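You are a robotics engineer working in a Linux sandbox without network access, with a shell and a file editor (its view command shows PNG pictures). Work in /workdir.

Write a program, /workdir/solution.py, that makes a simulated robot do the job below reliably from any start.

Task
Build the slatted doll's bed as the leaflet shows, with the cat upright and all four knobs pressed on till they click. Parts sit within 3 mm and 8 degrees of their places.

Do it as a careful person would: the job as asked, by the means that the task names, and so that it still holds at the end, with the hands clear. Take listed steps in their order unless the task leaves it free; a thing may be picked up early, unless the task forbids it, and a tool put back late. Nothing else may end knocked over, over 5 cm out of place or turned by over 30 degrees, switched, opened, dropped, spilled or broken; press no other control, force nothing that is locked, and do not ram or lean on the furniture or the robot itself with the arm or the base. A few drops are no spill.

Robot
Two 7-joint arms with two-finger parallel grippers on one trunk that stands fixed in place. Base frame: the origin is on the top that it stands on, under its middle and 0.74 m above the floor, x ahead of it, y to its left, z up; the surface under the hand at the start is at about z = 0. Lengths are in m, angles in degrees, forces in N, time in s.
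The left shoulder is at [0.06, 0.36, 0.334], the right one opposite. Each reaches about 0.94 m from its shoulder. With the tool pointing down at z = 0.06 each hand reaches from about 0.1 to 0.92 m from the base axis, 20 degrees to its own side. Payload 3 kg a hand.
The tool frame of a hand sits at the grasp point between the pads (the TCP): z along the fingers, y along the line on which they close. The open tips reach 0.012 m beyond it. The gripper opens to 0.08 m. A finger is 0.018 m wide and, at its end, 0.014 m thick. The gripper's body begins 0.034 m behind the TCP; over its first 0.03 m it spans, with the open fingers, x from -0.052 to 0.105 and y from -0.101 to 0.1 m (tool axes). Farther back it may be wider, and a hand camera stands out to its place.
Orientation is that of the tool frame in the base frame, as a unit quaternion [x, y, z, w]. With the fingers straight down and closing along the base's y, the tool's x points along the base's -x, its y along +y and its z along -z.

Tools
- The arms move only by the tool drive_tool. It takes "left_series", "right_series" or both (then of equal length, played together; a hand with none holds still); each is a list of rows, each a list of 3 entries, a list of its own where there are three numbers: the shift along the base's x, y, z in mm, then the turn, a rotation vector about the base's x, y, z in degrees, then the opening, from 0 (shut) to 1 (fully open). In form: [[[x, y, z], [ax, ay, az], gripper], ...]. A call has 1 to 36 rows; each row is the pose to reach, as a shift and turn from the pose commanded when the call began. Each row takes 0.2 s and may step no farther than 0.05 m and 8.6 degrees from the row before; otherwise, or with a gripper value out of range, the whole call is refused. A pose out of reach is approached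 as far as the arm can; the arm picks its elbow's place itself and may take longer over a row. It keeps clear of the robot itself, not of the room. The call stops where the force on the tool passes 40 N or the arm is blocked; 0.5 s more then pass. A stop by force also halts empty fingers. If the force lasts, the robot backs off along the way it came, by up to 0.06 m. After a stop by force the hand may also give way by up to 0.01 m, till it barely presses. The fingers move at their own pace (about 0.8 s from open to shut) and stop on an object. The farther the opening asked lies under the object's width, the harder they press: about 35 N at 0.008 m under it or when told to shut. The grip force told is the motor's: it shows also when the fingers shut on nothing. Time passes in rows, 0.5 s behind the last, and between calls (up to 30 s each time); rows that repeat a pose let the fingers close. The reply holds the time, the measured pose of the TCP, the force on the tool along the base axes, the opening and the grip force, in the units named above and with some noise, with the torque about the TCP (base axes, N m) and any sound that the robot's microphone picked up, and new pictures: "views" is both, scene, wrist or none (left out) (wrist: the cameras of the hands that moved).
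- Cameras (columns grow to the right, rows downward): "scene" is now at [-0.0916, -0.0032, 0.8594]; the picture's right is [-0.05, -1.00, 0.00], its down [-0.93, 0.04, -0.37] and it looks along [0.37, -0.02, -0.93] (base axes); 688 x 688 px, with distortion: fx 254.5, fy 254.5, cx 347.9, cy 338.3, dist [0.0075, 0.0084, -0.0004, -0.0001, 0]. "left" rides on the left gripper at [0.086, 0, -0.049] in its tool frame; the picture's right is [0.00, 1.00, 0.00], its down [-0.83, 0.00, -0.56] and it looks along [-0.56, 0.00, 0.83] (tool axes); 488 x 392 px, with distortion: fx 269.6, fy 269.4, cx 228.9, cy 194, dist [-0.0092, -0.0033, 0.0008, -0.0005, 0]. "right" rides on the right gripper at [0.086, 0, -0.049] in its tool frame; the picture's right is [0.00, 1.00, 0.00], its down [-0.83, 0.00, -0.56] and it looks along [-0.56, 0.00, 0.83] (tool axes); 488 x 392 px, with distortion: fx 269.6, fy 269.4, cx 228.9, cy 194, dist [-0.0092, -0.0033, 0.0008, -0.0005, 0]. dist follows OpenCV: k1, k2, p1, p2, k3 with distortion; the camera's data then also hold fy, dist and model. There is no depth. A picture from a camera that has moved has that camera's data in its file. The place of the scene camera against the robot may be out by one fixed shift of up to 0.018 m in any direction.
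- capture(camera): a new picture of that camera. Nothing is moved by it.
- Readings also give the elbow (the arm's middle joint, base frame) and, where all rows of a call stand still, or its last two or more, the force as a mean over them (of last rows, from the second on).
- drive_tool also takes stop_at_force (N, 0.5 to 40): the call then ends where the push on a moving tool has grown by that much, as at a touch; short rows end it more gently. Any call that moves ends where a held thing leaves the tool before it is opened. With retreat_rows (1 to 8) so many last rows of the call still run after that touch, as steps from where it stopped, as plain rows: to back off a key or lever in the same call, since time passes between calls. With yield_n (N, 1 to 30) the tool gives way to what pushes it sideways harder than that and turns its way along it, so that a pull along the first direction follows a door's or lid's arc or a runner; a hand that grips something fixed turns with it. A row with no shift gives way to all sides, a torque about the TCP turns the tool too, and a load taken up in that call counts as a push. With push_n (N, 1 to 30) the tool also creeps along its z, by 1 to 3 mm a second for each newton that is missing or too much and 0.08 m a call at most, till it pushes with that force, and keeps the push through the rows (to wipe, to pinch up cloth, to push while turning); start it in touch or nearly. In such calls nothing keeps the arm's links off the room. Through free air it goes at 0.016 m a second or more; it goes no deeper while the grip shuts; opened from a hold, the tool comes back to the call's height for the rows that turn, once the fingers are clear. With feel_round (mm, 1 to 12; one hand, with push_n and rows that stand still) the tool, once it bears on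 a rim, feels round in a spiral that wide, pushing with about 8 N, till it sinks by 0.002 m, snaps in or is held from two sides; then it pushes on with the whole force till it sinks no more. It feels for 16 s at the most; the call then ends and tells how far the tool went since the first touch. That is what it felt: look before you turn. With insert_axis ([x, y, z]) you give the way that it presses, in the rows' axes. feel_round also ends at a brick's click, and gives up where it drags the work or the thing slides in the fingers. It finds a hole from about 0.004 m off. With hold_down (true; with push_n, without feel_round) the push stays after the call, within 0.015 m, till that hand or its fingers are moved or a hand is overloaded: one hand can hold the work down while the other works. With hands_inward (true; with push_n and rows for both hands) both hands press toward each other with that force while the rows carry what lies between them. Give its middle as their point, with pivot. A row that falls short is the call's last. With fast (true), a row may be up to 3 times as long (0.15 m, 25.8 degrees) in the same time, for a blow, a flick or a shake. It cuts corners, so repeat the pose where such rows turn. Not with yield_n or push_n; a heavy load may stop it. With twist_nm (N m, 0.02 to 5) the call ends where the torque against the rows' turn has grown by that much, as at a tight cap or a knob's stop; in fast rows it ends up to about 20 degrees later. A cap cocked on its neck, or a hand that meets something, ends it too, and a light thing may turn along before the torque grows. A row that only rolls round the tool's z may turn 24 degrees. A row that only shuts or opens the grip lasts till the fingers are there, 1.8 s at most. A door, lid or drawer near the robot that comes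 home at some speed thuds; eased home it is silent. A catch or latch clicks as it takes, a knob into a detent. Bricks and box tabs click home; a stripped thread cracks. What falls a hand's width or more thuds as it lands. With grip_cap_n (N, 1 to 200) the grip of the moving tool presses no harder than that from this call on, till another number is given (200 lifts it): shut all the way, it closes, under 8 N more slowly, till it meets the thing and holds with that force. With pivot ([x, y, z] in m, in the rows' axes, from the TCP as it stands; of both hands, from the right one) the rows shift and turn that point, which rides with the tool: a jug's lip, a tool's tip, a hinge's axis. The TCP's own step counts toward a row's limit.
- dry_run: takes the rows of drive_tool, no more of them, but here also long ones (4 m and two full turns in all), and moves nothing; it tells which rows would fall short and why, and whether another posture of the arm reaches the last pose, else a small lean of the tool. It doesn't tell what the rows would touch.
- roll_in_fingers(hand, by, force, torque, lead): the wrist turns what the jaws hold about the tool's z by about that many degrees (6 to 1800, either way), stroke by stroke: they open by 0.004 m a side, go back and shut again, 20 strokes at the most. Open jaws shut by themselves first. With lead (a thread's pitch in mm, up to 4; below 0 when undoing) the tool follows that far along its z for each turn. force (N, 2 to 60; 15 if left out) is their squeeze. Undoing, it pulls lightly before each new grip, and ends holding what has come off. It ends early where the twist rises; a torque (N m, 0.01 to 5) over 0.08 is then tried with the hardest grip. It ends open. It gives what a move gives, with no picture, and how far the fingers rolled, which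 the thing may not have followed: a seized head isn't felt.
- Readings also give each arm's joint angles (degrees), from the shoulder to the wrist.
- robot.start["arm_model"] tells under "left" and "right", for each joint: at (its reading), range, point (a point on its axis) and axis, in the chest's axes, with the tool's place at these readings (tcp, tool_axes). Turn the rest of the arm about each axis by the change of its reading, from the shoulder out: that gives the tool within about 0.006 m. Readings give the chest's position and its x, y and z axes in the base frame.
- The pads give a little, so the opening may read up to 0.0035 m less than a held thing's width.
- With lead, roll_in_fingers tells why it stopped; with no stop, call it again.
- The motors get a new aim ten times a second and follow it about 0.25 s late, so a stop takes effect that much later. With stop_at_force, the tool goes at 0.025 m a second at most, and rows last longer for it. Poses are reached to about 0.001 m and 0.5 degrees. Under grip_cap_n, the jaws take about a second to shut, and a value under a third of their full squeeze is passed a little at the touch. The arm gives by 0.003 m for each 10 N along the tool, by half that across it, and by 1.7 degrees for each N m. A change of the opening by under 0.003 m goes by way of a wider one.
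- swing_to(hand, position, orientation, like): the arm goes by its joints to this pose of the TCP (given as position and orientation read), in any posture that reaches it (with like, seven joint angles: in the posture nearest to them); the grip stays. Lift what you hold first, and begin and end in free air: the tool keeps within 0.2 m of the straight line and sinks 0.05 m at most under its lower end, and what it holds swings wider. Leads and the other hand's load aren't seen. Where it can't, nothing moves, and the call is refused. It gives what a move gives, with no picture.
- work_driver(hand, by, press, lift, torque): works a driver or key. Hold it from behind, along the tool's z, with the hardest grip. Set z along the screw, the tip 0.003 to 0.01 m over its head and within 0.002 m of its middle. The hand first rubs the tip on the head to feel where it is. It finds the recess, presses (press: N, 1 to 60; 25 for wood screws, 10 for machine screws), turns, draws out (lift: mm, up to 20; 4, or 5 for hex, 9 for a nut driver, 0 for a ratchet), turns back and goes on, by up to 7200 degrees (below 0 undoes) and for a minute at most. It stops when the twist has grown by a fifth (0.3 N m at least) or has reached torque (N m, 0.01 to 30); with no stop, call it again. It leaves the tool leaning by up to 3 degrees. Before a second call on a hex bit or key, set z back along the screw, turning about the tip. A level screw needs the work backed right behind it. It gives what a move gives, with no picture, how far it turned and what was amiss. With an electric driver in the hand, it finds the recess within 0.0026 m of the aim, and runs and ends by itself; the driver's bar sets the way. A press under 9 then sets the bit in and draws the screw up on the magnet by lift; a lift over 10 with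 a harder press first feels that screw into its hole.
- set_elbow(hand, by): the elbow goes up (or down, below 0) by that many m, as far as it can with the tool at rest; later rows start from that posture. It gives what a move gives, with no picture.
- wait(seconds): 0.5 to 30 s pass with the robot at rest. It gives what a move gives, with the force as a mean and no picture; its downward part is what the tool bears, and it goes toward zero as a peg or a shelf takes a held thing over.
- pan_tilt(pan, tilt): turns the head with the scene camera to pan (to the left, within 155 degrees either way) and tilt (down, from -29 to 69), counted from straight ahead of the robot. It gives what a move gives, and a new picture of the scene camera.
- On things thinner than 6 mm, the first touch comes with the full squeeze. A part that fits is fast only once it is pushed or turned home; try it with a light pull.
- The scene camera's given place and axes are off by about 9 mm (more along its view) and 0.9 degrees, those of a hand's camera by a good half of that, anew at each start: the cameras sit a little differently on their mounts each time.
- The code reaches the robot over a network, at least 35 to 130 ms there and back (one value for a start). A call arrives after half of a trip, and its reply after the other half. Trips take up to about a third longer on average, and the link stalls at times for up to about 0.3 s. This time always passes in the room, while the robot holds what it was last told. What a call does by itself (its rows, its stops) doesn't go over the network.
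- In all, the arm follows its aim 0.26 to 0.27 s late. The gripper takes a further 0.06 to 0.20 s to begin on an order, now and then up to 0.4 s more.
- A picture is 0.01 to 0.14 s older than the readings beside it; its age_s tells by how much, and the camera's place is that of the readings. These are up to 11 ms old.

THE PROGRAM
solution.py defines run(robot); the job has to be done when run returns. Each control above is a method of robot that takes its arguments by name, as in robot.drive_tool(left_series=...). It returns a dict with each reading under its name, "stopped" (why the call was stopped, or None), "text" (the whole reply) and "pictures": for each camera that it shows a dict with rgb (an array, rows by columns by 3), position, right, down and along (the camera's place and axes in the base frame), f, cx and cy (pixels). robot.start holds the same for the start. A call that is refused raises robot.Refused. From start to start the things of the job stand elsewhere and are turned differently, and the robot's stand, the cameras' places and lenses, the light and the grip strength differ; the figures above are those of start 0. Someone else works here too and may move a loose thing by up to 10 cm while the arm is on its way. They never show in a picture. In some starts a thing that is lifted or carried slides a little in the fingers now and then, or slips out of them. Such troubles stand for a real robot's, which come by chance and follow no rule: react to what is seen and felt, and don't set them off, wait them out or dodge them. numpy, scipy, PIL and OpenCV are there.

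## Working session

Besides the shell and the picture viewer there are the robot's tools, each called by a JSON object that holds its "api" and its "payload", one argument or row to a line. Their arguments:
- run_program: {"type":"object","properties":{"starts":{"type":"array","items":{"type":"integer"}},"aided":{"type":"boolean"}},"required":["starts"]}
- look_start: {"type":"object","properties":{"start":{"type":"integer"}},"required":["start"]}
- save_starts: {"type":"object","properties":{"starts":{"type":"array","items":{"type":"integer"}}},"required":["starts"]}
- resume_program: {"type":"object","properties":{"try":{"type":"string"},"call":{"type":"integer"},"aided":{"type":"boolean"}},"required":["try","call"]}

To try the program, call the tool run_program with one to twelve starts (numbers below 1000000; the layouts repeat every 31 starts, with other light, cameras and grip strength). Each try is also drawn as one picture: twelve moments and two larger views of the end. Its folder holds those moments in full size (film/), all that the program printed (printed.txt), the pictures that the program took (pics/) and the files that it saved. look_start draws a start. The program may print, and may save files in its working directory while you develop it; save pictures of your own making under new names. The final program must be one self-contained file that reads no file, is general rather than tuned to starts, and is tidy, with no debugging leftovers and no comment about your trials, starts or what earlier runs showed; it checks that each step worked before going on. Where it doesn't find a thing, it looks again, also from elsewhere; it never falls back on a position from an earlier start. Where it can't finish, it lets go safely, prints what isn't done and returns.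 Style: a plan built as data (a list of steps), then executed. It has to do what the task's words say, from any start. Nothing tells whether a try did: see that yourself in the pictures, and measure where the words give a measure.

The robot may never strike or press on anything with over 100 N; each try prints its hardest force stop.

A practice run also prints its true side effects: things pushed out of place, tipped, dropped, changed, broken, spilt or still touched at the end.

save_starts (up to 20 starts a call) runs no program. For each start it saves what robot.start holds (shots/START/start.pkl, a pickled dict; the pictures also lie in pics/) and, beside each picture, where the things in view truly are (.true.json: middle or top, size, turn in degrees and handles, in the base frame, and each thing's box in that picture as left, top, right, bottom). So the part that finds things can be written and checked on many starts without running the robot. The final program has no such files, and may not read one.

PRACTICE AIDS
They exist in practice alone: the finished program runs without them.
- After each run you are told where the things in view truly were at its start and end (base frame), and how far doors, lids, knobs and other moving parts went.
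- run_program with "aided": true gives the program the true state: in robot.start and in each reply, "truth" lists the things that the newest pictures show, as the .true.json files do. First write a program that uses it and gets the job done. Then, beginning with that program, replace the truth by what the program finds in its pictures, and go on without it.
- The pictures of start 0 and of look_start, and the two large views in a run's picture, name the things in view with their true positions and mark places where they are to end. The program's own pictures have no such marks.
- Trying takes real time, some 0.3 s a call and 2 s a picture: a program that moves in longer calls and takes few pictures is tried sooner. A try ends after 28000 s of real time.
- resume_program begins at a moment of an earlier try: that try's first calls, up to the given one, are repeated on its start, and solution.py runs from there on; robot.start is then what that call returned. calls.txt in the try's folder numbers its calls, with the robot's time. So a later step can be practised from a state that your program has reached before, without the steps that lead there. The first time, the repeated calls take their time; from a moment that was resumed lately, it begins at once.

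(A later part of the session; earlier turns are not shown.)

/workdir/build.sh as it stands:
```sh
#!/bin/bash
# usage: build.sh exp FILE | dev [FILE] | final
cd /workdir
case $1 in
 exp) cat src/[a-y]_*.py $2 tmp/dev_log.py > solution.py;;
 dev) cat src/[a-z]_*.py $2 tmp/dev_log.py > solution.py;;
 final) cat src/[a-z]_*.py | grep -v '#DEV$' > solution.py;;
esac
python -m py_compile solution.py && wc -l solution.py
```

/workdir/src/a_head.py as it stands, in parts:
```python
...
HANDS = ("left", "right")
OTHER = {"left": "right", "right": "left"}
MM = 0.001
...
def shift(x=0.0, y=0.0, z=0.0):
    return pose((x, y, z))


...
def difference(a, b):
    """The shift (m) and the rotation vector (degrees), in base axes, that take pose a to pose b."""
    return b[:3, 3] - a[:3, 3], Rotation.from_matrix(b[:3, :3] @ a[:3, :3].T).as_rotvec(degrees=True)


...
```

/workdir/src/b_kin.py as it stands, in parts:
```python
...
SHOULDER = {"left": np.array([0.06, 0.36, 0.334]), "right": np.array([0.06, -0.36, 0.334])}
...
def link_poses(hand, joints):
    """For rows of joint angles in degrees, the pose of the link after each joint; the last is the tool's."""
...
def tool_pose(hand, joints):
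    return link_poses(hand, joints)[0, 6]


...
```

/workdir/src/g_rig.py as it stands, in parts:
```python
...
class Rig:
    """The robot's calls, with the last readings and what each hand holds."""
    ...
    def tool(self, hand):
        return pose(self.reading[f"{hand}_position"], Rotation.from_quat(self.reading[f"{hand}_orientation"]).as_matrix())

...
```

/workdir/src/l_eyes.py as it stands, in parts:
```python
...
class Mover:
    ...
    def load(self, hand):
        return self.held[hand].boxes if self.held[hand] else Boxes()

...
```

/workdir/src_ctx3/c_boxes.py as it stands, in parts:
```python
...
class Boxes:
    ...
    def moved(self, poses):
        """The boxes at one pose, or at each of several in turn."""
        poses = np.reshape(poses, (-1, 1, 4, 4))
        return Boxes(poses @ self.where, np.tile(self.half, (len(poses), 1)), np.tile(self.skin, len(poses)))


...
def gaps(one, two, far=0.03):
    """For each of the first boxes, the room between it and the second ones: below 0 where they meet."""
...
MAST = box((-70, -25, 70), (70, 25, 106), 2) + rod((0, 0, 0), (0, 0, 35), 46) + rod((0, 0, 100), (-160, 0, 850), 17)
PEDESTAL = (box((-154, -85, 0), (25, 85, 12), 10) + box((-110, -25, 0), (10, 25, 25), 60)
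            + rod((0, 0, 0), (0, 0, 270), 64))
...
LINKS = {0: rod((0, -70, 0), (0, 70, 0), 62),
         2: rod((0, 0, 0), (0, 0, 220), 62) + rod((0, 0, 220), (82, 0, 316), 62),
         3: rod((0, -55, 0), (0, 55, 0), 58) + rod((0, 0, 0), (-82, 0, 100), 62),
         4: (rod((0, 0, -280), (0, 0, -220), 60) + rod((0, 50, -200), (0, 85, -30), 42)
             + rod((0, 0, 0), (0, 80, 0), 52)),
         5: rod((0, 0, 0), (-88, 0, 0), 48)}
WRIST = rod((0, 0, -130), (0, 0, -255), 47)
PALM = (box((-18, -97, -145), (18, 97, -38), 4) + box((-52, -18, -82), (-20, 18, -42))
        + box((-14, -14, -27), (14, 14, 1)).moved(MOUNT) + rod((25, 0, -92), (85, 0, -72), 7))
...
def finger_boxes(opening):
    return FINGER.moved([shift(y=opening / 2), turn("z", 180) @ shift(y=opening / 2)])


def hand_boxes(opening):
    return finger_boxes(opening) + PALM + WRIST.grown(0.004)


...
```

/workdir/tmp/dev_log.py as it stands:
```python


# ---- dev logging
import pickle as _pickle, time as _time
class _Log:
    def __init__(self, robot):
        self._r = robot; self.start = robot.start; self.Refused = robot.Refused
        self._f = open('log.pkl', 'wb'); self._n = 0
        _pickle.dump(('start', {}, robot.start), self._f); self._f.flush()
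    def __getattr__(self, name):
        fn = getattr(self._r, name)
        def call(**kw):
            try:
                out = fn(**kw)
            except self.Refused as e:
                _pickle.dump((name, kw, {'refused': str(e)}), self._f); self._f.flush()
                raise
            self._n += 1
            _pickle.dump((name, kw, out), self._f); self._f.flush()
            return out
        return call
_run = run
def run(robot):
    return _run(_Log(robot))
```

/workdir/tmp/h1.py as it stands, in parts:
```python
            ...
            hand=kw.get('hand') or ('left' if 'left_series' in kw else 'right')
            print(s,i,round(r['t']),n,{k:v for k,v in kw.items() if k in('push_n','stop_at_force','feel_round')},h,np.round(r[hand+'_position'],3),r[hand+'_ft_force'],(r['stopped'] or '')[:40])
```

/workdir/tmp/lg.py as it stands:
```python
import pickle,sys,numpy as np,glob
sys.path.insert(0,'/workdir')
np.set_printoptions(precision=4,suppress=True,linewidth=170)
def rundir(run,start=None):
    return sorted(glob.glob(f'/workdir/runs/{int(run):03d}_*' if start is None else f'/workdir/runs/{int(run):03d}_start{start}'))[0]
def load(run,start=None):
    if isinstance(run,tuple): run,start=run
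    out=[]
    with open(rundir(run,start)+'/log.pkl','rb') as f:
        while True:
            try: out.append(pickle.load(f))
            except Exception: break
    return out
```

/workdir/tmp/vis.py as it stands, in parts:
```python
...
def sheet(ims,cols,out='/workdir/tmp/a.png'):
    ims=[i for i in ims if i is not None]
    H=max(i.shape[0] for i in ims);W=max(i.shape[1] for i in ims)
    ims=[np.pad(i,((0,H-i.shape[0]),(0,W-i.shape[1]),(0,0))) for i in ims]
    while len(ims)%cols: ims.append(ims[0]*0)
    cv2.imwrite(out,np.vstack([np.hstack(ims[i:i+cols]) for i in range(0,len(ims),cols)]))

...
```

```bash
cd /workdir/tmp && cat > m5.py <<'EOF'
import pickle, numpy as np, collections
from vis import *
np.set_printoptions(suppress=True, linewidth=220, precision=0)
S=pickle.load(open('swings.pkl','rb'))
bad=[s for s in S if not s['ok']]
# keep refusals of short swings: their goal is at fault
seen=[]
for s in bad:
    d=np.abs(s['like']-s['q0']).max()
    if any(o['h']==s['h'] and np.abs(o['like']-s['like']).max()<6 and o['run']==s['run'] and o['s']==s['s'] for o in seen): continue
    seen.append(s)
print(len(bad),len(seen))
okq={h:np.array([s['q1'] for s in S if s['ok'] and s['h']==h]) for h in HANDS}
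for s in seen:
    if s['run']<21: continue
    near=np.abs(okq[s['h']]-s['like']).max(1); 
    print(s['run'],s['s'],s['i'],s['h'][0],s['like'],'d%.0f'%np.abs(s['like']-s['q0']).max(),(s['T'][:3,3]*1e3),'near ok %.0f'%near.min())
EOF
python m5.py | cut -c1-130
```

```text
371 131
21 19 58 r [ 64.  54.   6.  66.  -0.  46. -19.] d0 [353. 401. 162.] near ok 0
21 20 50 l [ 67.  34.  11. 116.  61.   9.  92.] d123 [ 243. -254.   83.] near ok 12
22 3100 56 r [ 76.  30. -12.  82.  42.  97.  50.] d76 [187. 257. 316.] near ok 16
22 3100 57 r [ 90.   9. -21. 108.  23.  67.  12.] d38 [213. 210. 334.] near ok 19
22 3100 105 l [-17.  -3.  51. 139.  18.  70.  20.] d199 [351. 109. 206.] near ok 1
22 3100 368 l [145.  72. -78. 172.  68.  62.  80.] d28 [289. 333. 104.] near ok 8
22 3100 384 l [ 143.   83. -121.  162.   28.   84.   74.] d39 [307. 330. 309.] near ok 1
22 3100 418 l [ 87. -55. -82. 172. -81.  86.  -7.] d85 [288. 341. 106.] near ok 11
22 3100 427 l [ 84. -54. -73. 168. -75.  86.  -7.] d9 [323. 333. 145.] near ok 9
22 3100 453 l [ 42.  -3. -22. 144. -71.  14. -38.] d84 [532. 145. 240.] near ok 12
22 3101 94 l [ 83.   7.   3. 152.  20.   1. -22.] d69 [ 125. -123.  147.] near ok 7
22 3101 144 l [  86.    9.   -1.  151.   21.   22. -118.] d39 [103. -54.  90.] near ok 4
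22 3101 170 l [123.   2. -37. 155.  21.  26. -25.] d72 [ 85. -37. 118.] near ok 14
22 3101 173 l [115.   4. -29. 154.  25.  27.  -7.] d18 [ 93. -42. 113.] near ok 13
22 3101 182 l [ 86.  17.   2. 147.  24.  19. -28.] d27 [ 87. -77.  58.] near ok 14
22 3101 183 l [ 97.   3. -11. 151.  15.  27. -21.] d13 [ 92. -65. 126.] near ok 10
22 3101 200 r [ -29.   38.   93.  165.  -58.   36. -148.] d67 [ 89. -36. 118.] near ok 13
22 3101 210 r [ -44.   64.  108.  170.  -61.   63. -145.] d24 [ 85. -76. 178.] near ok 7
22 3103 329 l [  85.   42. -119.  170.   23.   84.  -31.] d35 [152. 470. 175.] near ok 29
22 3103 330 l [  76.   56. -102.  168.   38.   90.  -43.] d17 [164. 466. 158.] near ok 17
22 3103 331 l [ 71.  64. -93. 167.  45.  93. -49.] d9 [161. 467. 139.] near ok 9
22 3104 142 l [  96.   24.   -5.  148.    8.  -21. -178.] d76 [  79. -153.   83.] near ok 19
22 3104 148 l [ 104.   13.  -13.  151.   11.  -12. -181.] d42 [  79. -153.  143.] near ok 21
22 3104 151 l [ 101.    4.  -13.  150.    8.   -2. -176.] d11 [  87. -162.  195.] near ok 11
22 3104 152 l [ 104.  -14.  -10.  140.   12.   60. -153.] d51 [ -7. -70. 291.] near ok 13
22 3104 153 l [ 101.   -9.  -11.  144.    8.   34. -162.] d25 [  49. -127.  260.] near ok 13
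22 3104 154 l [ 100.   -7.  -12.  146.    6.   22. -167.] d13 [  76. -147.  252.] near ok 13
22 3104 157 l [  93.    6.   -8.  151.    7.    5. -180.] d26 [ 113. -124.  145.] near ok 11
22 3104 166 l [ 105.    5.  -17.  149.   -7.   -3. -168.] d21 [  68. -167.  196.] near ok 12
22 3104 167 l [ 108.   -0.  -22.  149.  -17.    2. -159.] d11 [  71. -164.  225.] near ok 9
22 3104 178 l [ 64.  -1.  25. 150.  -1.  23.   8.] d160 [  72. -100.  171.] near ok 12
22 3104 179 l [ 87.  -3.  -1. 150. -14.  15. -72.] d80 [  83. -134.  213.] near ok 15
22 3104 183 l [ 74. -10.  15. 148.   3.  33.   5.] d107 [  72. -100.  231.] near ok 7
22 3104 192 l [ 75. -13.  14. 143.   5.  40.   2.] d7 [  66. -119.  284.] near ok 6
22 3104 214 l [ 68.  44.   2. 102.  61.  10. 101.] d193 [ 340. -283.   57.] near ok 0
22 3104 401 l [ 33.  20.  53. 146. -28. 100. -63.] d131 [140. 159. 158.] near ok 34
22 3104 404 l [ 54.   5.  32. 145. -26.  99. -95.] d32 [169. 132. 203.] near ok 31
22 3104 408 l [-50.  79.  89. 165. -74.  85.  68.] d42 [166. 124. 116.] near ok 10
22 3104 425 l [-51.  78.  96. 164. -67.  86.  67.] d7 [170. 122. 145.] near ok 6
22 3104 446 r [-59.  79.  99. 163. -74.  96.  17.] d23 [ 250. -161.  151.] near ok 5
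22 3104 469 r [-74.  82.  95. 165. -68.  82.  92.] d76 [ 250. -162.  151.] near ok 8
22 3104 472 r [-71.  78.  97. 163. -67.  85.  73.] d19 [ 255. -169.  153.] near ok 10
22 3104 492 r [ -42.  -31.   82.  147. -139.  -33.   11.] d58 [ 285. -126.  171.] near ok 1
22 3104 512 l [ -55.   81.   87.  172.  -76.  123. -157.] d41 [187. 287. 111.] near ok 15
22 3104 515 l [ -52.   81.   97.  165.  -67.  129. -158.] d10 [229. 271. 161.] near ok 10
22 3104 526 l [ -56.   75.   88.  162.  -66.  127. -160.] d10 [229. 308. 136.] near ok 6
22 3104 529 l [ -56.   85.  102.  172.  -61.  129. -157.] d44 [187. 287. 171.] near ok 14
22 3104 532 l [ -56.   74.   94.  165.  -56.  124. -158.] d11 [192. 301. 161.] near ok 9
22 3104 541 l [-50.  81.  85. 169. -75. 122.  26.] d47 [187. 271. 105.] near ok 16
22 3104 544 l [-52.  77.  97. 164. -65. 124.  22.] d12 [221. 263. 157.] near ok 12
22 3104 546 l [-52.  83.  99. 169. -61. 127.  26.] d63 [187. 271. 165.] near ok 11
22 3104 564 l [-84.  52. 142. 153. -27. 131.  -7.] d14 [210. 307. 356.] near ok 9
22 3104 565 l [-89.  47. 144. 157. -28. 124. -10.] d7 [209. 305. 327.] near ok 3
22 3106 57 r [-22.  73.  75. 167. -75.  86.  56.] d37 [  54. -180.   57.] near ok 15
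22 3106 60 r [-22.  75.  84. 165. -66.  90.  56.] d9 [  58. -160.   94.] near ok 6
22 3106 88 l [  93.   31.   -8.  141.  -23.  -24. -166.] d15 [  54. -180.   57.] near ok 15
22 3106 89 l [  91.   24.   -6.  146.  -23.  -21. -167.] d7 [  54. -162.   89.] near ok 7
22 3106 91 l [ 105.  -15.  -15.  152.   -1.   13. -187.] d32 [  55. -140.  297.] near ok 12
22 3106 92 l [  97.    1.  -10.  152.  -12.   -3. -178.] d16 [  67. -155.  211.] near ok 11
22 3106 93 l [  93.    9.   -7.  152.  -17.  -11. -173.] d8 [  64. -152.  164.] near ok 8
22 3106 118 r [  2. -23. -65. 172. -59.  26. -16.] d74 [ 263. -577.  117.] near ok 19
22 3106 195 l [ 87.   8.  -3. 162. -21. -20.   8.] d104 [ 55. -88. 137.] near ok 19
22 3106 214 r [ 80.  28. -41. 114. -70.  11. -30.] d80 [558. 108. 222.] near ok 1
22 3106 420 r [ 148.   82. -117.  169.   56.  100.  -25.] d34 [ 246. -249.  211.] near ok 9
22 3108 82 r [  62.   23.    2.  127.   24.   36. -124.] d123 [277. 126.  86.] near ok 3
22 3108 83 r [ 50.  16.  23. 143.  85.   3. -70.] d61 [254.  72.  98.] near ok 1
22 3113 88 r [  29.   29.  -64.  160.   16.   84. -118.] d71 [ 124. -449.  117.] near ok 21
22 3113 91 r [   9.   15.  -46.  161.   13.   79. -130.] d20 [ 155. -432.  105.] near ok 20
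22 3113 93 r [ 54.  35. -64. 161.  41. 102. -94.] d46 [ 166. -324.  130.] near ok 11
22 3114 117 l [ 50.  54.  20.  80.  -3.  41. -61.] d129 [ 352. -339.   82.] near ok 1
22 3114 155 l [68. 45.  1. 85. 33. 61. 59.] d6 [ 239. -310.  116.] near ok 3
22 3114 160 l [  25.   37.   45.  104.  -26.   23. -190.] d195 [ 340. -316.  237.] near ok 2
22 3119 261 l [ 55. -84. -81. 168. -70.  98.  38.] d90 [293. 407. 151.] near ok 12
22 3119 287 l [  55.  -84.  -81.  168.  -70.   98. -142.] d162 [292. 407. 151.] near ok 10
22 3119 398 l [ 66.  83. -93. 166.  64. 141. -25.] d55 [226. 364. 170.] near ok 11
22 3119 401 l [ 60.  67. -86. 161.  58. 133. -29.] d16 [223. 355. 165.] near ok 9
22 3119 403 l [ 63.  82. -80. 165.  76. 137. -25.] d47 [226. 364. 110.] near ok 8
22 3119 425 l [   0.    5.   47.  165.  145.  -26. -193.] d10 [223. 305. 106.] near ok 4
22 3119 453 l [ 78.  76. -89. 172.  80. 120. -13.] d53 [230. 372. 111.] near ok 13
22 3119 456 l [ 66.  65. -83. 167.  70. 117. -25.] d12 [217. 367. 108.] near ok 11
22 3119 457 l [  88.   42. -129.  157.   41.  125.  -10.] d51 [258. 367. 295.] near ok 14
22 3119 463 l [  80.   84. -103.  172.   67.  130.  -13.] d55 [230. 372. 171.] near ok 13
22 3119 474 l [  81.   78. -108.  157.   54.  138.   -7.] d24 [272. 338. 236.] near ok 9
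22 3119 484 l [  12.    4.  -49.  165. -148.  -27.   17.] d98 [230. 387. 112.] near ok 15
22 3119 515 l [ 100.   59. -136.  172.   47.  109. -172.] d68 [230. 372. 231.] near ok 27
22 3119 518 l [  89.   46. -120.  168.   41.  107. -173.] d17 [204. 374. 202.] near ok 17
22 3119 520 l [  78.   76.  -89.  172.   79.  120. -193.] d63 [230. 372. 111.] near ok 11
```

```bash
cd /workdir
cat > tmp/x1.py <<'EOF'


def run(robot):
    import time
    np.set_printoptions(suppress=True, linewidth=200, precision=3)
    rig = Rig(robot)
    def ask(hand, T):
        step, spin = difference(rig.tool(hand), T)
        t = time.time()
        try:
            r = robot.dry_run(**{f"{hand}_series": [[(step / MM).tolist(), spin.tolist(), 0.5]]})
            print(hand, T[:3, 3], '->', {k: v for k, v in r.items() if k != 'pictures'}, round(time.time() - t, 2))
        except robot.Refused as e:
            print('refused', e)
    for h, q in (('left', [145, 72, -78, 172, 68, 62, 80]), ('left', [86, 9, -1, 151, 21, 22, -118]), ('left', [96, 24, -5, 148, 8, -21, -178]), ('left', [66, 83, -93, 166, 64, 141, -25]), ('right', [-22, 73, 75, 167, -75, 86, 56]), ('right', [76, 30, -12, 82, 42, 97, 50]), ('left', [33, 20, 53, 146, -28, 100, -63])):
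        ask(h, tool_pose(h, np.array(q, float)))
EOF
./build.sh exp tmp/x1.py
```

```text
1940 solution.py
```

{"api": "run_program", "payload": {
  "starts": [0]
}}

```text
start 0: the program ran to its end; ended at 0 s after 7 calls; force stops 0; side effects: none; picture: runs/023_start0/film.png
truly, at the start (base frame, m): doll bed frame middle [0.315, 0.071, 0.025], turned -93.0 degrees; bed lath middle [0.301, -0.094, 0.006], turned -90.0 degrees; bed lath middle [0.286, -0.163, 0.006], turned -95.0 degrees; bed lath middle [0.305, -0.217, 0.006], turned -90.0 degrees; bed lath middle [0.129, -0.014, 0.006], turned 0.0 degrees; bed lath middle [0.146, -0.214, 0.006], turned 174.0 degrees; headboard slat middle [0.346, 0.407, 0.06], turned -85.0 degrees; headboard slat middle [0.35, 0.356, 0.06], turned -85.0 degrees; headboard slat middle [0.354, 0.304, 0.06], turned -85.0 degrees; headboard slat middle [0.358, 0.252, 0.06], turned -85.0 degrees; footboard panel middle [0.29, 0.327, 0.04], turned -85.0 degrees; tall bed post middle [0.407, 0.412, 0.069], turned -85.0 degrees; tall bed post middle [0.412, 0.361, 0.069], turned -85.0 degrees; head rail middle [0.425, -0.178, 0.008], turned -170.0 degrees; short bed post middle [0.474, 0.4, 0.043], turned -10.0 degrees; short bed post middle [0.187, 0.266, 0.043], turned -83.0 degrees
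truly, at the end (base frame, m): doll bed frame middle [0.315, 0.071, 0.025], turned -93.0 degrees; bed lath middle [0.301, -0.094, 0.006], turned -90.0 degrees; bed lath middle [0.286, -0.163, 0.006], turned -95.0 degrees; bed lath middle [0.305, -0.217, 0.006], turned -90.0 degrees; bed lath middle [0.129, -0.014, 0.006], turned 0.0 degrees; bed lath middle [0.146, -0.214, 0.006], turned 174.0 degrees; headboard slat middle [0.346, 0.407, 0.06], turned -85.0 degrees; headboard slat middle [0.35, 0.356, 0.06], turned -85.0 degrees; headboard slat middle [0.354, 0.304, 0.06], turned -85.0 degrees; headboard slat middle [0.358, 0.252, 0.06], turned -85.0 degrees; footboard panel middle [0.29, 0.327, 0.04], turned -85.0 degrees; tall bed post middle [0.407, 0.412, 0.069], turned -85.0 degrees; tall bed post middle [0.412, 0.361, 0.069], turned -85.0 degrees; head rail middle [0.425, -0.178, 0.008], turned -170.0 degrees; short bed post middle [0.474, 0.4, 0.043], turned -10.0 degrees; short bed post middle [0.187, 0.266, 0.043], turned -83.0 degrees
left [0.29  0.328 0.102] -> {'stopped': None, 'text': 'every row is in reach', 'every row is in reach': ''} 0.41
left [ 0.099 -0.058  0.091] -> {'stopped': None, 'text': "left hand would fall short: row 1 (row 1: the arm would meet the robot's body; short by 0.214 m and 64.0 degrees; another posture of the arm reaches the last pose)", 'left hand would fall short': "row 1 (row 1: the arm would meet the robot's body; short by 0.214 m and 64.0 degrees; another posture of the arm reaches the last pose)"} 0.65
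left [ 0.078 -0.156  0.083] -> {'stopped': None, 'text': 'every row is in reach', 'every row is in reach': ''} 0.24
left [0.228 0.363 0.17 ] -> {'stopped': None, 'text': 'every row is in reach', 'every row is in reach': ''} 0.19
right [ 0.054 -0.181  0.056] -> {'stopped': None, 'text': 'every row is in reach', 'every row is in reach': ''} 0.2
right [0.183 0.258 0.318] -> {'stopped': None, 'text': 'right hand would fall short: row 1 (row 1: the arm would meet the other arm; short by 0.175 m and 14.0 degrees; no clear posture reaches the last pose from here; it does with the tool turned by [2.0, -15.0, 0.0] degrees about the base axes)', 'right hand would fall short': 'row 1 (row 1: the arm would meet the other arm; short by 0.175 m and 14.0 degrees; no clear posture reaches the last pose from here; it does with the tool turned by [2.0, -15.0, 0.0] degrees about the base axes)'} 0.72
left [0.137 0.161 0.158] -> {'stopped': None, 'text': 'every row is in reach', 'every row is in reach': ''} 0.91
```

```bash
cd /workdir/tmp && cat > m6.py <<'EOF'
import pickle, numpy as np, collections
from vis import *
np.set_printoptions(suppress=True, linewidth=220, precision=0)
S=pickle.load(open('swings.pkl','rb'))
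def feats(h,q,qo,w):
    P=link_poses(h,q)[0]; o=OTHER[h]; Po=link_poses(o,qo)[0]
    mine={'fing':finger_boxes(w).moved(P[6]),'palm':PALM[:1].moved(P[6]),'cam':PALM[2:].moved(P[6]),'wrist':WRIST.moved(P[6]),'l5':LINKS[5].moved(P[5]),'l4':LINKS[4].moved(P[4]),'l3':LINKS[3].moved(P[3])}
    oth={'pole':MAST[2:],'block':MAST[:2],'ped':PEDESTAL.moved(shift(*SHOULDER[h][:2])),'l0':LINKS[0].moved(P[0]),'l2':LINKS[2].moved(P[2]),
         'oped':PEDESTAL.moved(shift(*SHOULDER[o][:2])),'ol0':LINKS[0].moved(Po[0]),'ol2':LINKS[2].moved(Po[2]),'ol34':LINKS[3].moved(Po[3])+LINKS[4].moved(Po[4]),'ohand':hand_boxes(.04).moved(Po[6])+LINKS[5].moved(Po[5])}
    return {(a,b):gaps(A,B,0.25).min() for a,A in mine.items() for b,B in oth.items() if (a,b) not in (('l3','l2'),('l4','l2'))}
ok=[s for s in S if s['ok']]
seen=[];
for s in ok:
    if not any(o['h']==s['h'] and np.abs(o['q1']-s['q1']).max()<2 for o in seen[-60:]): seen.append(s)
ok=seen
bad=[s for s in S if not s['ok'] and np.abs(s['like']-s['q0']).max()<45]
print(len(ok),len(bad))
FO=[feats(s['h'],s['q1'],s['other'],s['w']) for s in ok]
FB=[feats(s['h'],s['like'],s['other'],s['w']) for s in bad]
F0=[feats(s['h'],s['q0'],s['other'],s['w']) for s in bad]
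keys=list(FO[0]); A=np.array([[f[k] for k in keys] for f in FO]); B=np.array([[f[k] for k in keys] for f in FB]); C=np.array([[f[k] for k in keys] for f in F0])
pickle.dump((keys,A,B,C,ok,bad),open('feats.pkl','wb'))
EOF
python m6.py; cat > m7.py <<'EOF'
import pickle, numpy as np
np.set_printoptions(suppress=True, linewidth=220, precision=0)
keys,A,B,C,ok,bad=pickle.load(open('feats.pkl','rb'))
B=np.minimum(B,C); lo=np.sort(A,0)
left=np.ones(len(B),bool)
for it in range(10):
    n=((B<lo[0])&left[:,None]).sum(0); k=n.argmax()
    if n[k]==0: break
    print(keys[k],'accepted min',(lo[:6,k]*1e3),'explains',n[k],'refused',np.percentile(B[(B[:,k]<lo[0,k])&left,k]*1e3,[0,50,100])); left&=~(B[:,k]<lo[0,k])
print(left.sum(),'left')
for i in np.nonzero(left)[0][::3][:30]:
    s=bad[i]; rank=(A<B[i]).sum(0); k=np.argsort(rank)[:2]
    print(s['run'],s['s'],s['i'],s['h'][0],s['like'],[(keys[j],round(B[i,j]*1e3),int(rank[j])) for j in k])
EOF
python m7.py
```

```text
2978 273
('palm', 'ped') accepted min [25. 28. 29. 30. 30. 31.] explains 55 refused [ 9. 12. 22.]
('cam', 'l0') accepted min [27. 31. 31. 31. 33. 34.] explains 16 refused [12. 15. 27.]
('fing', 'block') accepted min [19. 20. 21. 22. 24. 25.] explains 13 refused [ 1.  2. 12.]
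('l4', 'l0') accepted min [-24. -20. -19. -19. -11. -11.] explains 12 refused [-36. -36. -36.]
('l5', 'pole') accepted min [37. 45. 47. 49. 57. 64.] explains 8 refused [19. 20. 27.]
('palm', 'l0') accepted min [20. 22. 22. 25. 27. 30.] explains 5 refused [14. 14. 17.]
('fing', 'ped') accepted min [38. 38. 48. 48. 49. 51.] explains 4 refused [23. 28. 31.]
('palm', 'ol0') accepted min [20. 21. 24. 25. 26. 28.] explains 4 refused [-39.   5.  20.]
('fing', 'l0') accepted min [ 7. 14. 35. 35. 47. 58.] explains 3 refused [5. 5. 7.]
('l4', 'block') accepted min [ 72.  72.  91.  96.  99. 100.] explains 2 refused [37. 52. 68.]
151 left
17 4 16 l [ 70.  44.  -2.  73.   2.  63. -22.] [(('l3', 'ohand'), 250, 0), (('l3', 'oped'), 250, 3)]
18 4 111 l [  73.   31.   -2.   75.    1.   73. -136.] [(('l3', 'ohand'), 250, 0), (('l4', 'ol2'), 79, 2)]
19 4 236 r [  74.   29.   -1.  107.    0.   44. -100.] [(('l4', 'ol2'), 54, 0), (('l3', 'ohand'), 250, 0)]
21 19 58 r [ 64.  54.   6.  66.  -0.  46. -19.] [(('l4', 'ol0'), 14, 0), (('l3', 'ohand'), 250, 0)]
22 3100 398 l [ 143.   83. -122.  162.   28.   84.   74.] [(('l3', 'ohand'), 250, 0), (('l3', 'oped'), 250, 3)]
22 3100 422 l [ 87. -55. -82. 172. -81.  86.  -7.] [(('l3', 'ohand'), 250, 0), (('l3', 'l0'), 129, 2)]
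22 3100 427 l [ 84. -54. -73. 168. -75.  86.  -7.] [(('l3', 'ohand'), 250, 0), (('l3', 'oped'), 250, 3)]
22 3100 433 l [ 87. -55. -82. 172. -81.  86.  -7.] [(('l3', 'ohand'), 250, 0), (('l3', 'l0'), 129, 2)]
22 3100 455 l [ 42.  -3. -22. 144. -71.  14. -38.] [(('l3', 'ohand'), 250, 0), (('l3', 'oped'), 250, 3)]
22 3101 100 l [ 83.   7.   3. 152.  20.   1. -22.] [(('l3', 'ohand'), 250, 0), (('l3', 'oped'), 250, 3)]
22 3101 108 l [ 83.   7.   3. 152.  20.   1. -22.] [(('l3', 'ohand'), 250, 0), (('l3', 'oped'), 250, 3)]
22 3101 115 l [ 83.   7.   3. 152.  20.   1. -22.] [(('l3', 'ohand'), 250, 0), (('l3', 'oped'), 250, 3)]
22 3101 146 l [  86.    9.   -1.  151.   21.   22. -118.] [(('l3', 'ohand'), 250, 0), (('fing', 'block'), 21, 3)]
22 3101 152 l [  86.    9.   -1.  151.   21.   22. -118.] [(('l3', 'ohand'), 250, 0), (('fing', 'block'), 21, 3)]
22 3101 159 l [  86.    9.   -1.  151.   21.   22. -118.] [(('l3', 'ohand'), 250, 0), (('fing', 'block'), 21, 2)]
22 3101 165 l [  86.    9.   -1.  151.   21.   22. -118.] [(('l3', 'ohand'), 250, 0), (('fing', 'block'), 21, 3)]
22 3101 183 l [ 97.   3. -11. 151.  15.  27. -21.] [(('palm', 'pole'), 5, 0), (('l3', 'ohand'), 250, 0)]
22 3101 212 r [ -44.   64.  108.  170.  -61.   63. -145.] [(('l3', 'ohand'), 250, 0), (('l3', 'oped'), 250, 3)]
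22 3104 153 l [ 101.   -9.  -11.  144.    8.   34. -162.] [(('l3', 'ohand'), 250, 0), (('l3', 'oped'), 250, 3)]
22 3104 159 l [  93.    6.   -8.  151.    7.    5. -180.] [(('l3', 'ohand'), 250, 0), (('l3', 'oped'), 250, 3)]
22 3104 166 l [ 105.    5.  -17.  149.   -7.   -3. -168.] [(('l3', 'ohand'), 250, 0), (('l3', 'oped'), 250, 3)]
22 3104 172 l [ 106.   -1.  -20.  149.  -16.    3. -161.] [(('l3', 'ohand'), 250, 0), (('l3', 'oped'), 250, 3)]
22 3104 181 l [ 87.  -3.  -1. 150. -14.  15. -72.] [(('l3', 'ohand'), 250, 0), (('l3', 'oped'), 250, 3)]
22 3104 191 l [ 74. -10.  15. 148.   3.  33.   5.] [(('l3', 'ohand'), 250, 0), (('l5', 'ol34'), 73, 3)]
22 3104 196 l [ 74. -10.  15. 148.   3.  33.   5.] [(('l3', 'ohand'), 250, 0), (('palm', 'ol34'), 68, 2)]
22 3104 408 l [-50.  79.  89. 165. -74.  85.  68.] [(('l3', 'ohand'), 250, 0), (('l3', 'oped'), 250, 3)]
22 3104 414 l [-50.  79.  89. 165. -74.  85.  68.] [(('l3', 'ohand'), 250, 0), (('l3', 'oped'), 250, 3)]
22 3104 422 l [-50.  79.  89. 165. -74.  85.  68.] [(('l3', 'ohand'), 250, 0), (('l3', 'oped'), 250, 3)]
22 3104 446 r [-59.  79.  99. 163. -74.  96.  17.] [(('l3', 'ohand'), 250, 0), (('l3', 'oped'), 250, 3)]
22 3104 452 r [-59.  79.  99. 163. -74.  96.  17.] [(('l3', 'ohand'), 250, 0), (('l3', 'oped'), 250, 3)]
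```

```bash
cd /workdir/tmp && python - <<'EOF'
import re
s=open('m6.py').read()
s=s.replace("'l2':LINKS[2].moved(P[2]),","'l2':LINKS[2].moved(P[2]),'l4':LINKS[4].moved(P[4]),'l3':LINKS[3].moved(P[3]),")
s=s.replace("(('l3','l2'),('l4','l2'))","(('l3','l2'),('l4','l2'),('l4','l4'),('l3','l4'),('l5','l4'),('wrist','l4'),('l3','l3'),('l4','l3'))")
open('m6.py','w').write(s)
s=open('m7.py').read()
s=s.replace("rank=(A<B[i]).sum(0);","rank=(A<=B[i]).sum(0);").replace("[::3][:30]","[::2]").replace("    s=bad[i];","    s=bad[i]\n    if np.abs(s['like']-prev).max()<6: continue\n    prev=s['like'];").replace("print(left.sum(),'left')","print(left.sum(),'left'); prev=0").replace("[:2]","[:3]")
open('m7.py','w').write(s)
EOF
python m6.py; python m7.py | cut -c1-170
```

```text
2978 273
('palm', 'ped') accepted min [25. 28. 29. 30. 30. 31.] explains 55 refused [ 9. 12. 22.]
('cam', 'l0') accepted min [27. 31. 31. 31. 33. 34.] explains 16 refused [12. 15. 27.]
('fing', 'block') accepted min [19. 20. 21. 22. 24. 25.] explains 13 refused [ 1.  2. 12.]
('l4', 'l0') accepted min [-24. -20. -19. -19. -11. -11.] explains 12 refused [-36. -36. -36.]
('l5', 'pole') accepted min [37. 45. 47. 49. 57. 64.] explains 8 refused [19. 20. 27.]
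('palm', 'l0') accepted min [20. 22. 22. 25. 27. 30.] explains 5 refused [14. 14. 17.]
('fing', 'ped') accepted min [38. 38. 48. 48. 49. 51.] explains 4 refused [23. 28. 31.]
('palm', 'ol0') accepted min [20. 21. 24. 25. 26. 28.] explains 4 refused [-39.   5.  20.]
('fing', 'l0') accepted min [ 7. 14. 35. 35. 47. 58.] explains 3 refused [5. 5. 7.]
('l4', 'block') accepted min [ 72.  72.  91.  96.  99. 100.] explains 2 refused [37. 52. 68.]
151 left
17 4 16 l [ 70.  44.  -2.  73.   2.  63. -22.] [(('l3', 'ol34'), 174, 7), (('wrist', 'ohand'), 196, 14), (('l5', 'ohand'), 218, 19)]
18 4 69 l [ 87.   2. -14. 130.   1.  49.  65.] [(('fing', 'ol2'), 104, 8), (('wrist', 'pole'), 73, 9), (('cam', 'pole'), 73, 10)]
18 4 172 l [ 55.   6.  19. 109.  -2.  65.   8.] [(('fing', 'ol0'), 43, 1), (('palm', 'ol0'), 21, 2), (('fing', 'ol2'), 100, 7)]
19 4 236 r [  74.   29.   -1.  107.    0.   44. -100.] [(('l4', 'ol0'), 15, 1), (('l4', 'oped'), 87, 1), (('l4', 'ol2'), 54, 1)]
20 0 93 r [  50.   11.  -20.  160. -148.  -26. -175.] [(('palm', 'ped'), 32, 6), (('wrist', 'ped'), 88, 9), (('l5', 'ped'), 102, 12)]
22 3100 384 l [ 143.   83. -121.  162.   28.   84.   74.] [(('l4', 'pole'), 29, 5), (('l3', 'pole'), 20, 8), (('l3', 'block'), 218, 10)]
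22 3100 420 l [ 87. -55. -82. 172. -81.  86.  -7.] [(('l3', 'l0'), 129, 2), (('l5', 'l0'), 49, 7), (('l3', 'ped'), 202, 19)]
22 3100 427 l [ 84. -54. -73. 168. -75.  86.  -7.] [(('l3', 'l0'), 139, 14), (('l5', 'l0'), 70, 22), (('l3', 'ped'), 214, 63)]
22 3100 431 l [ 87. -55. -82. 172. -81.  86.  -7.] [(('l3', 'l0'), 129, 2), (('l5', 'l0'), 49, 7), (('l3', 'ped'), 202, 19)]
22 3100 455 l [ 42.  -3. -22. 144. -71.  14. -38.] [(('l5', 'l3'), 170, 54), (('wrist', 'l3'), 127, 54), (('wrist', 'l2'), 185, 145)]
22 3101 98 l [ 83.   7.   3. 152.  20.   1. -22.] [(('l5', 'pole'), 64, 5), (('cam', 'block'), 55, 11), (('cam', 'pole'), 98, 27)]
22 3101 146 l [  86.    9.   -1.  151.   21.   22. -118.] [(('fing', 'block'), 21, 3), (('palm', 'block'), 22, 5), (('l5', 'pole'), 70, 7)]
22 3101 183 l [ 97.   3. -11. 151.  15.  27. -21.] [(('palm', 'pole'), 5, 1), (('fing', 'pole'), 53, 2), (('l5', 'pole'), 71, 7)]
22 3101 210 r [ -44.   64.  108.  170.  -61.   63. -145.] [(('l3', 'l0'), 135, 8), (('fing', 'pole'), 75, 10), (('l5', 'l0'), 62, 12)]
22 3104 153 l [ 101.   -9.  -11.  144.    8.   34. -162.] [(('l5', 'pole'), 67, 6), (('cam', 'ol0'), 27, 7), (('cam', 'ol2'), 66, 8)]
22 3104 157 l [  93.    6.   -8.  151.    7.    5. -180.] [(('l5', 'pole'), 69, 6), (('wrist', 'pole'), 101, 42), (('l4', 'pole'), 65, 45)]
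22 3104 166 l [ 105.    5.  -17.  149.   -7.   -3. -168.] [(('l5', 'pole'), 54, 4), (('cam', 'ol2'), 50, 6), (('cam', 'oped'), 63, 7)]
22 3104 181 l [ 87.  -3.  -1. 150. -14.  15. -72.] [(('l5', 'pole'), 71, 7), (('wrist', 'pole'), 79, 13), (('palm', 'oped'), 78, 17)]
22 3104 189 l [ 74. -10.  15. 148.   3.  33.   5.] [(('fing', 'ol2'), 67, 2), (('l5', 'ol34'), 59, 2), (('cam', 'ol34'), 122, 3)]
22 3104 192 l [ 75. -13.  14. 143.   5.  40.   2.] [(('l5', 'ol34'), 73, 4), (('cam', 'pole'), 68, 7), (('wrist', 'ol34'), 62, 7)]
22 3104 196 l [ 74. -10.  15. 148.   3.  33.   5.] [(('palm', 'ol34'), 68, 3), (('palm', 'ol2'), 47, 5), (('cam', 'pole'), 58, 5)]
22 3104 404 l [ 54.   5.  32. 145. -26.  99. -95.] [(('l5', 'pole'), 72, 7), (('wrist', 'pole'), 73, 8), (('l5', 'block'), 122, 15)]
22 3104 410 l [-50.  79.  89. 165. -74.  85.  68.] [(('l3', 'ped'), 194, 13), (('l3', 'l0'), 144, 34), (('palm', 'block'), 56, 43)]
22 3104 446 r [-59.  79.  99. 163. -74.  96.  17.] [(('l4', 'l0'), 17, 22), (('l3', 'ped'), 205, 25), (('cam', 'l3'), 200, 39)]
22 3104 472 r [-71.  78.  97. 163. -67.  85.  73.] [(('l3', 'ped'), 203, 19), (('l4', 'l0'), 18, 22), (('l4', 'ped'), 109, 44)]
22 3104 476 r [-74.  82.  95. 165. -68.  82.  92.] [(('l3', 'ped'), 196, 15), (('l4', 'l0'), 8, 18), (('l4', 'ped'), 98, 31)]
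22 3104 515 l [ -52.   81.   97.  165.  -67.  129. -158.] [(('fing', 'l3'), 207, 5), (('palm', 'l3'), 190, 12), (('wrist', 'l0'), 85, 16)]
22 3104 532 l [ -56.   74.   94.  165.  -56.  124. -158.] [(('palm', 'ped'), 26, 1), (('fing', 'ped'), 52, 6), (('wrist', 'l0'), 73, 10)]
22 3104 544 l [-52.  77.  97. 164. -65. 124.  22.] [(('cam', 'l3'), 147, 10), (('palm', 'l0'), 44, 16), (('cam', 'l0'), 46, 17)]
22 3104 556 l [-50.  81.  85. 169. -75. 122.  26.] [(('l3', 'ped'), 182, 1), (('palm', 'ped'), 29, 3), (('l3', 'l0'), 136, 10)]
22 3106 59 r [-22.  73.  75. 167. -75.  86.  56.] [(('l4', 'ped'), 62, 3), (('wrist', 'block'), 61, 3), (('l3', 'ped'), 187, 3)]
22 3106 69 r [-28.  77.  89. 169. -63.  94.  56.] [(('palm', 'l3'), 163, 3), (('l3', 'ped'), 188, 4), (('wrist', 'pole'), 66, 5)]
22 3106 79 r [-22.  73.  75. 167. -75.  86.  56.] [(('l5', 'block'), 63, 1), (('wrist', 'block'), 55, 1), (('l4', 'ped'), 62, 3)]
22 3106 91 l [ 105.  -15.  -15.  152.   -1.   13. -187.] [(('l5', 'pole'), 47, 3), (('wrist', 'pole'), 48, 3), (('l4', 'block'), 96, 4)]
22 3106 93 l [  93.    9.   -7.  152.  -17.  -11. -173.] [(('l5', 'pole'), 47, 3), (('wrist', 'pole'), 48, 3), (('l4', 'block'), 96, 4)]
22 3106 122 r [  2. -23. -65. 172. -59.  26. -16.] [(('l4', 'ped'), 57, 1), (('l3', 'l0'), 133, 7), (('l5', 'l0'), 56, 9)]
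22 3114 157 l [68. 45.  1. 85. 33. 61. 59.] [(('cam', 'oped'), 55, 4), (('l5', 'ol0'), 87, 18), (('l5', 'oped'), 153, 27)]
22 3119 263 l [ 55. -84. -81. 168. -70.  98.  38.] [(('cam', 'l2'), 81, 6), (('l3', 'ped'), 192, 7), (('l3', 'l0'), 139, 14)]
22 3119 295 l [  55.  -84.  -81.  168.  -70.   98. -142.] [(('l3', 'ped'), 191, 7), (('l3', 'l0'), 138, 14), (('l5', 'l0'), 71, 23)]
```

```bash
cd /workdir/tmp && cat > d1.py <<'EOF'
from lg import *
import re
tot=0
for d in sorted(glob.glob('/workdir/runs/0*_start*')):
    run=int(d.split('/')[-1][:3]); s=int(d.split('start')[-1])
    if run<int(sys.argv[1]): continue
    try: L=load(run,s)
    except Exception: continue
    picks=0; last=None; hold={}; ev=[]
    for i,(n,kw,r) in enumerate(L):
        if 'left_position' not in r: continue
        for h in ('left','right'):
            ser=kw.get(h+'_series')
            if ser and ser[-1][2]>0: hold.pop(h,None)
            w=r[h+'_grip_width']
            if h in hold and w<hold[h][0]-0.003:
                ev.append('DROP#%d call %d %s dt %.1f w %.1f from %s prev %s now %s %s'%(picks,i,n,r['t']-hold[h][1],hold[h][0]*1e3,np.round(hold[h][2],2),np.round(last[h+'_position'],2),np.round(r[h+'_position'],2),[l for l in r['text'].splitlines() if l.startswith('heard')])); hold.pop(h)
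            if ser and ser[-1][2]==0 and h not in hold and w>0.003 and last[h+'_grip_width']>w+0.002: hold[h]=(w,r['t'],r[h+'_position']); picks+=1
        last=r
    tot+=picks
    if ev: print(run,s,picks,*ev)
print(tot)
EOF
python d1.py 8
```

```text
11 0 8 DROP#2 call 27 swing_to dt 6.5 w 19.1 from [ 0.29 -0.16  0.01] prev [ 0.29 -0.16  0.13] now [0.31 0.04 0.12] []
21 26 1 DROP#1 call 60 swing_to dt 3.9 w 21.6 from [0.46 0.22 0.06] prev [0.46 0.22 0.12] now [0.45 0.14 0.13] []
22 3117 5 DROP#2 call 101 swing_to dt 25.7 w 19.2 from [ 0.16 -0.21  0.02] prev [0.41 0.15 0.21] now [0.4  0.18 0.12] []
216
```

```bash
cd /workdir/tmp && cat > d2.py <<'EOF'
from lg import *
import re, collections
C=collections.Counter(); ex={}
for d in sorted(glob.glob('/workdir/runs/022_start*')):
    s=int(d.split('start')[-1]); L=load(22,s)
    for i,(n,kw,r) in enumerate(L):
        if kw.get('feel_round'):
            extra=[l for l in r['text'].splitlines() if not re.match(r'(t:|left_|right_|chest|head pan)',l)]
            k=re.sub(r'-?\d+\.?\d*','#',' | '.join(extra)); C[k]+=1; ex.setdefault(k,[]).append((s,i,' | '.join(extra)))
for k,v in C.most_common(): print(v,ex[k][0]); print('    ',[(s,i) for s,i,_ in ex[k]][:12])
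EOF
python d2.py; cat ../runs/022_start3101/log.txt | cut -c1-260
```

```text
25 (3100, 249, "right joints allow a turn about the tool's z of: [260.0, -130.0] | the right tool went since the first touch: [0.0005, -0.0003, -0.0147] | stopped in row 3 (right hand): it sank and bears again, or is held from two sides; the commanded pose is now the measured one")
     [(3100, 249), (3100, 356), (3101, 77), (3101, 78), (3101, 83), (3101, 84), (3103, 126), (3103, 394), (3104, 295), (3104, 314), (3108, 68), (3108, 124)]
18 (3100, 112, "left joints allow a turn about the tool's z of: [280.0, -110.0] | the left tool went since the first touch: [-0.0009, -0.0002, -0.0044] | stopped in row 3 (left hand): it sank and bears again, or is held from two sides; the commanded pose is now the measured one")
     [(3100, 112), (3100, 289), (3101, 132), (3103, 169), (3103, 231), (3103, 345), (3104, 114), (3104, 235), (3108, 292), (3113, 71), (3113, 139), (3114, 64)]
7 (3100, 231, "right joints allow a turn about the tool's z of: [80.0, -310.0] | the right tool went since the first touch: [-0.0025, 0.0004, -0.001]")
     [(3100, 231), (3104, 275), (3104, 335), (3108, 107), (3108, 265), (3114, 245), (3119, 217)]
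6 (3106, 113, "right joints allow a turn about the tool's z of: [110.0, -280.0] | the right tool went since the first touch: [0.0002, 0.0004, -0.0026] | stops so far: 1 | stopped in row 3 (right hand): it sank and bears again, or is held from two sides; the commanded pose is now the measured one")
     [(3106, 113), (3106, 137), (3106, 180), (3106, 181), (3106, 186), (3106, 436)]
5 (3103, 251, "left joints allow a turn about the tool's z of: [220.0, -120.0] | the left tool went since the first touch: [-0.0029, -0.0017, -0.0004]")
     [(3103, 251), (3113, 70), (3114, 400), (3119, 193), (3119, 388)]
1 (3106, 160, "left joints allow a turn about the tool's z of: [300.0, -90.0] | the left tool went since the first touch: [-0.0052, -0.0007, -0.0239] | stops so far: 1 | stopped in row 3 (left hand): it sank and bears again, or is held from two sides; the commanded pose is now the measured one")
     [(3106, 160)]
calibrated 0.98 8 84.0
{}

lath [-40.   0.] l 84 c5.0 seen 0.65 [0.1 0.4] seen -0.00 [-3.6  2. ]
 ! a lath is not where it was

lath [40.  0.] r 121 c4.7 seen 0.67 [0.3 0. ] seen 0.65 [-0.3 -0. ] w-0.6  | frame 0.99 [-0.   0.3] 0.08 > [ 0.5 -0.2  5.4] feel 4 [ 0.6 -1.1  5.4] feel 5 [-1.9 -3.9  5.4] | frame 0.99 [-2.1 -3.7] 0.35 > [ 0.6 -0.2  7.1] feel 7 [-4.3 -0.9  5.2] feel 8 [-3.  -5
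 ! a lath would not go in

lath rest r 183 c2.6 down [ 0.5 -0.3  5. ]
lath [-40.   0.] l 194 c16.3 refused refused refused refused  look: there is no free way for the left arm
 seen 0.48 [-0.3  0.3] seen 0.72 [ 0.4 -1.1] w-1.2  | frame 0.96 [-4.3 -5. ] 0.53 > [0.7 0.  3.1] feel 11 [ 1.5  0.4 -0.2]
lath [40.  0.] l 255 c1.6 seen 0.31 [0.4 0.9]
 ! a lath is not where it was

lath [80.  0.] l 273 c10.5 refused refused refused refused  look: there is no free way for the left arm
 seen 0.63 [-1.8  1.4] refused refused refused refused
 ! there is no free way for the left arm

lath [-80.   0.] r 321 c17.5 seen 0.67 [ 0.3 -1.2] refused refused refused refused
 ! there is no free way for the right arm
```

```bash
cd /workdir/tmp && grep -h -o "down \[[^]]*\]" ../runs/022_*/log.txt | tr '\n' ' '; echo; grep -l "down.*4.2\]" ../runs/022_*/log.txt; cat > d3.py <<'EOF'
from vis import *
def pairs(run,s):
    L=load(run,s); out=[]; cur=None; last=None
    for i,(n,kw,r) in enumerate(L):
        if 'left_position' in r:
            for h in HANDS:
                ser=kw.get(h+'_series')
                if ser and ser[-1][2]==0 and last[h+'_grip_width']>r[h+'_grip_width']+.002 and r[h+'_grip_width']>.003: cur=dict(h=h,i=i,w=r[h+'_grip_width'],pics=[],t=r['t']); out.append(cur)
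                if ser and ser[-1][2]>0 and cur and cur['h']==h: cur=None
            last=r
        if n=='capture' and cur and kw['camera']==cur['h']: cur['pics'].append((i,r['pictures'][cur['h']]['rgb']))
    return out
if __name__=='__main__':
    P=pairs(int(sys.argv[1]),int(sys.argv[2])); print([(k,p['i'],round(p['w']*1e3),round(p['t']),len(p['pics'])) for k,p in enumerate(P)])
    ims=[]
    for k in map(int,sys.argv[3:]):
        pics=P[k]['pics']; ims+=[np.ascontiguousarray(pics[min(j,len(pics)-1)][1][::-1,::-1,::-1]) for j in (0,1,2)]
    if ims: sheet(ims,3)
EOF
python d3.py 22 3101 0 1; grep -n "down" ../runs/022_*/log.txt | cut -c1-200
```

```text
down [0.3 0.4 0.2] down [ 0.5 -0.3  5. ] down [-1.1 -0.9 -0.1] down [-0.2  0.2  0.2] down [-0.9 -0.2 -0. ] down [-0.4  0.1  2.2] down [0.5 1.  0.3] down [-0.4 -0.5 -0.1] down [-0.1  0.2 -0. ] down [ 0.7 -0.8  4.2] down [-0.5 -0.7  0.1] down [-0.2  0.4  0.1] down [-0.2 -1.6  0.3] down [ 0.1 -1.2  0.2] down [ 0.3 -0.8  0. ] 
../runs/022_start3108/log.txt
[(0, 69, 19, 144, 3), (1, 124, 19, 233, 2)]
../runs/022_start3100/log.txt:4:short post rest r 82 c7.8 seen 0.69 [0.1 0.5] refused seen 0.67 [ 0.4 -0.5] w-0.2  down [0.3 0.4 0.2]
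../runs/022_start3101/log.txt:10:lath rest r 183 c2.6 down [ 0.5 -0.3  5. ]
../runs/022_start3103/log.txt:29:panel rest l 678 c2.0 down [-1.1 -0.9 -0.1]
../runs/022_start3104/log.txt:4:short post rest l 84 c10.5 seen 0.56 [ 0.3 -0.5] seen 0.70 [0.4 0.1] w-0.7  down [-0.2  0.2  0.2]
../runs/022_start3104/log.txt:12: seen 0.60 [ 0.3 -0.7] seen 0.90 [-1.3  1.4] w-1.0  down [-0.9 -0.2 -0. ]
../runs/022_start3104/log.txt:43:panel rest l 893 c21.9 refused seen 0.53 [-0.3  0. ] seen 0.81 [-2.5 -1.2] w-0.5  Fz -0.9 down [-0.4  0.1  2.2]
../runs/022_start3106/log.txt:17:lath rest r 395 c26.1 seen 0.57 [-0.4  1.6] seen 0.73 [0.1 1.9] w-0.9  down [0.5 1.  0.3]
../runs/022_start3106/log.txt:36:panel rest l 851 c2.0 down [-0.4 -0.5 -0.1]
../runs/022_start3108/log.txt:21:slat rest l 498 c1.5 down [-0.1  0.2 -0. ]
../runs/022_start3108/log.txt:28:short post rest l 703 c27.3 seen 0.65 [-0.3 -0.2] seen 0.62 [0.  0.5] w-0.9  down [ 0.7 -0.8  4.2]
../runs/022_start3113/log.txt:14:lath rest l 340 c11.7 seen 0.65 [ 0.4 -0.4] seen 0.72 [0.1 0.1] w-1.0  down [-0.5 -0.7  0.1]
../runs/022_start3114/log.txt:7:lath rest l 226 c12.1 seen 0.68 [ 0.7 -1. ] seen 0.67 [-0.7  0.1] w-0.9  down [-0.2  0.4  0.1]
../runs/022_start3114/log.txt:9:lath rest l 302 c18.5 seen 0.65 [0.2 0.1] seen 0.71 [ 0.1 -0.6] w-0.8  refused down [-0.2 -1.6  0.3]
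../runs/022_start3114/log.txt:28:panel rest l 726 c3.5 down [ 0.1 -1.2  0.2]
../runs/022_start3117/log.txt:4:short post rest r 87 c7.6 seen 0.75 [-1.   0.2] seen 0.68 [0.4 0.4] w-0.1  down [ 0.3 -0.8  0. ]
```

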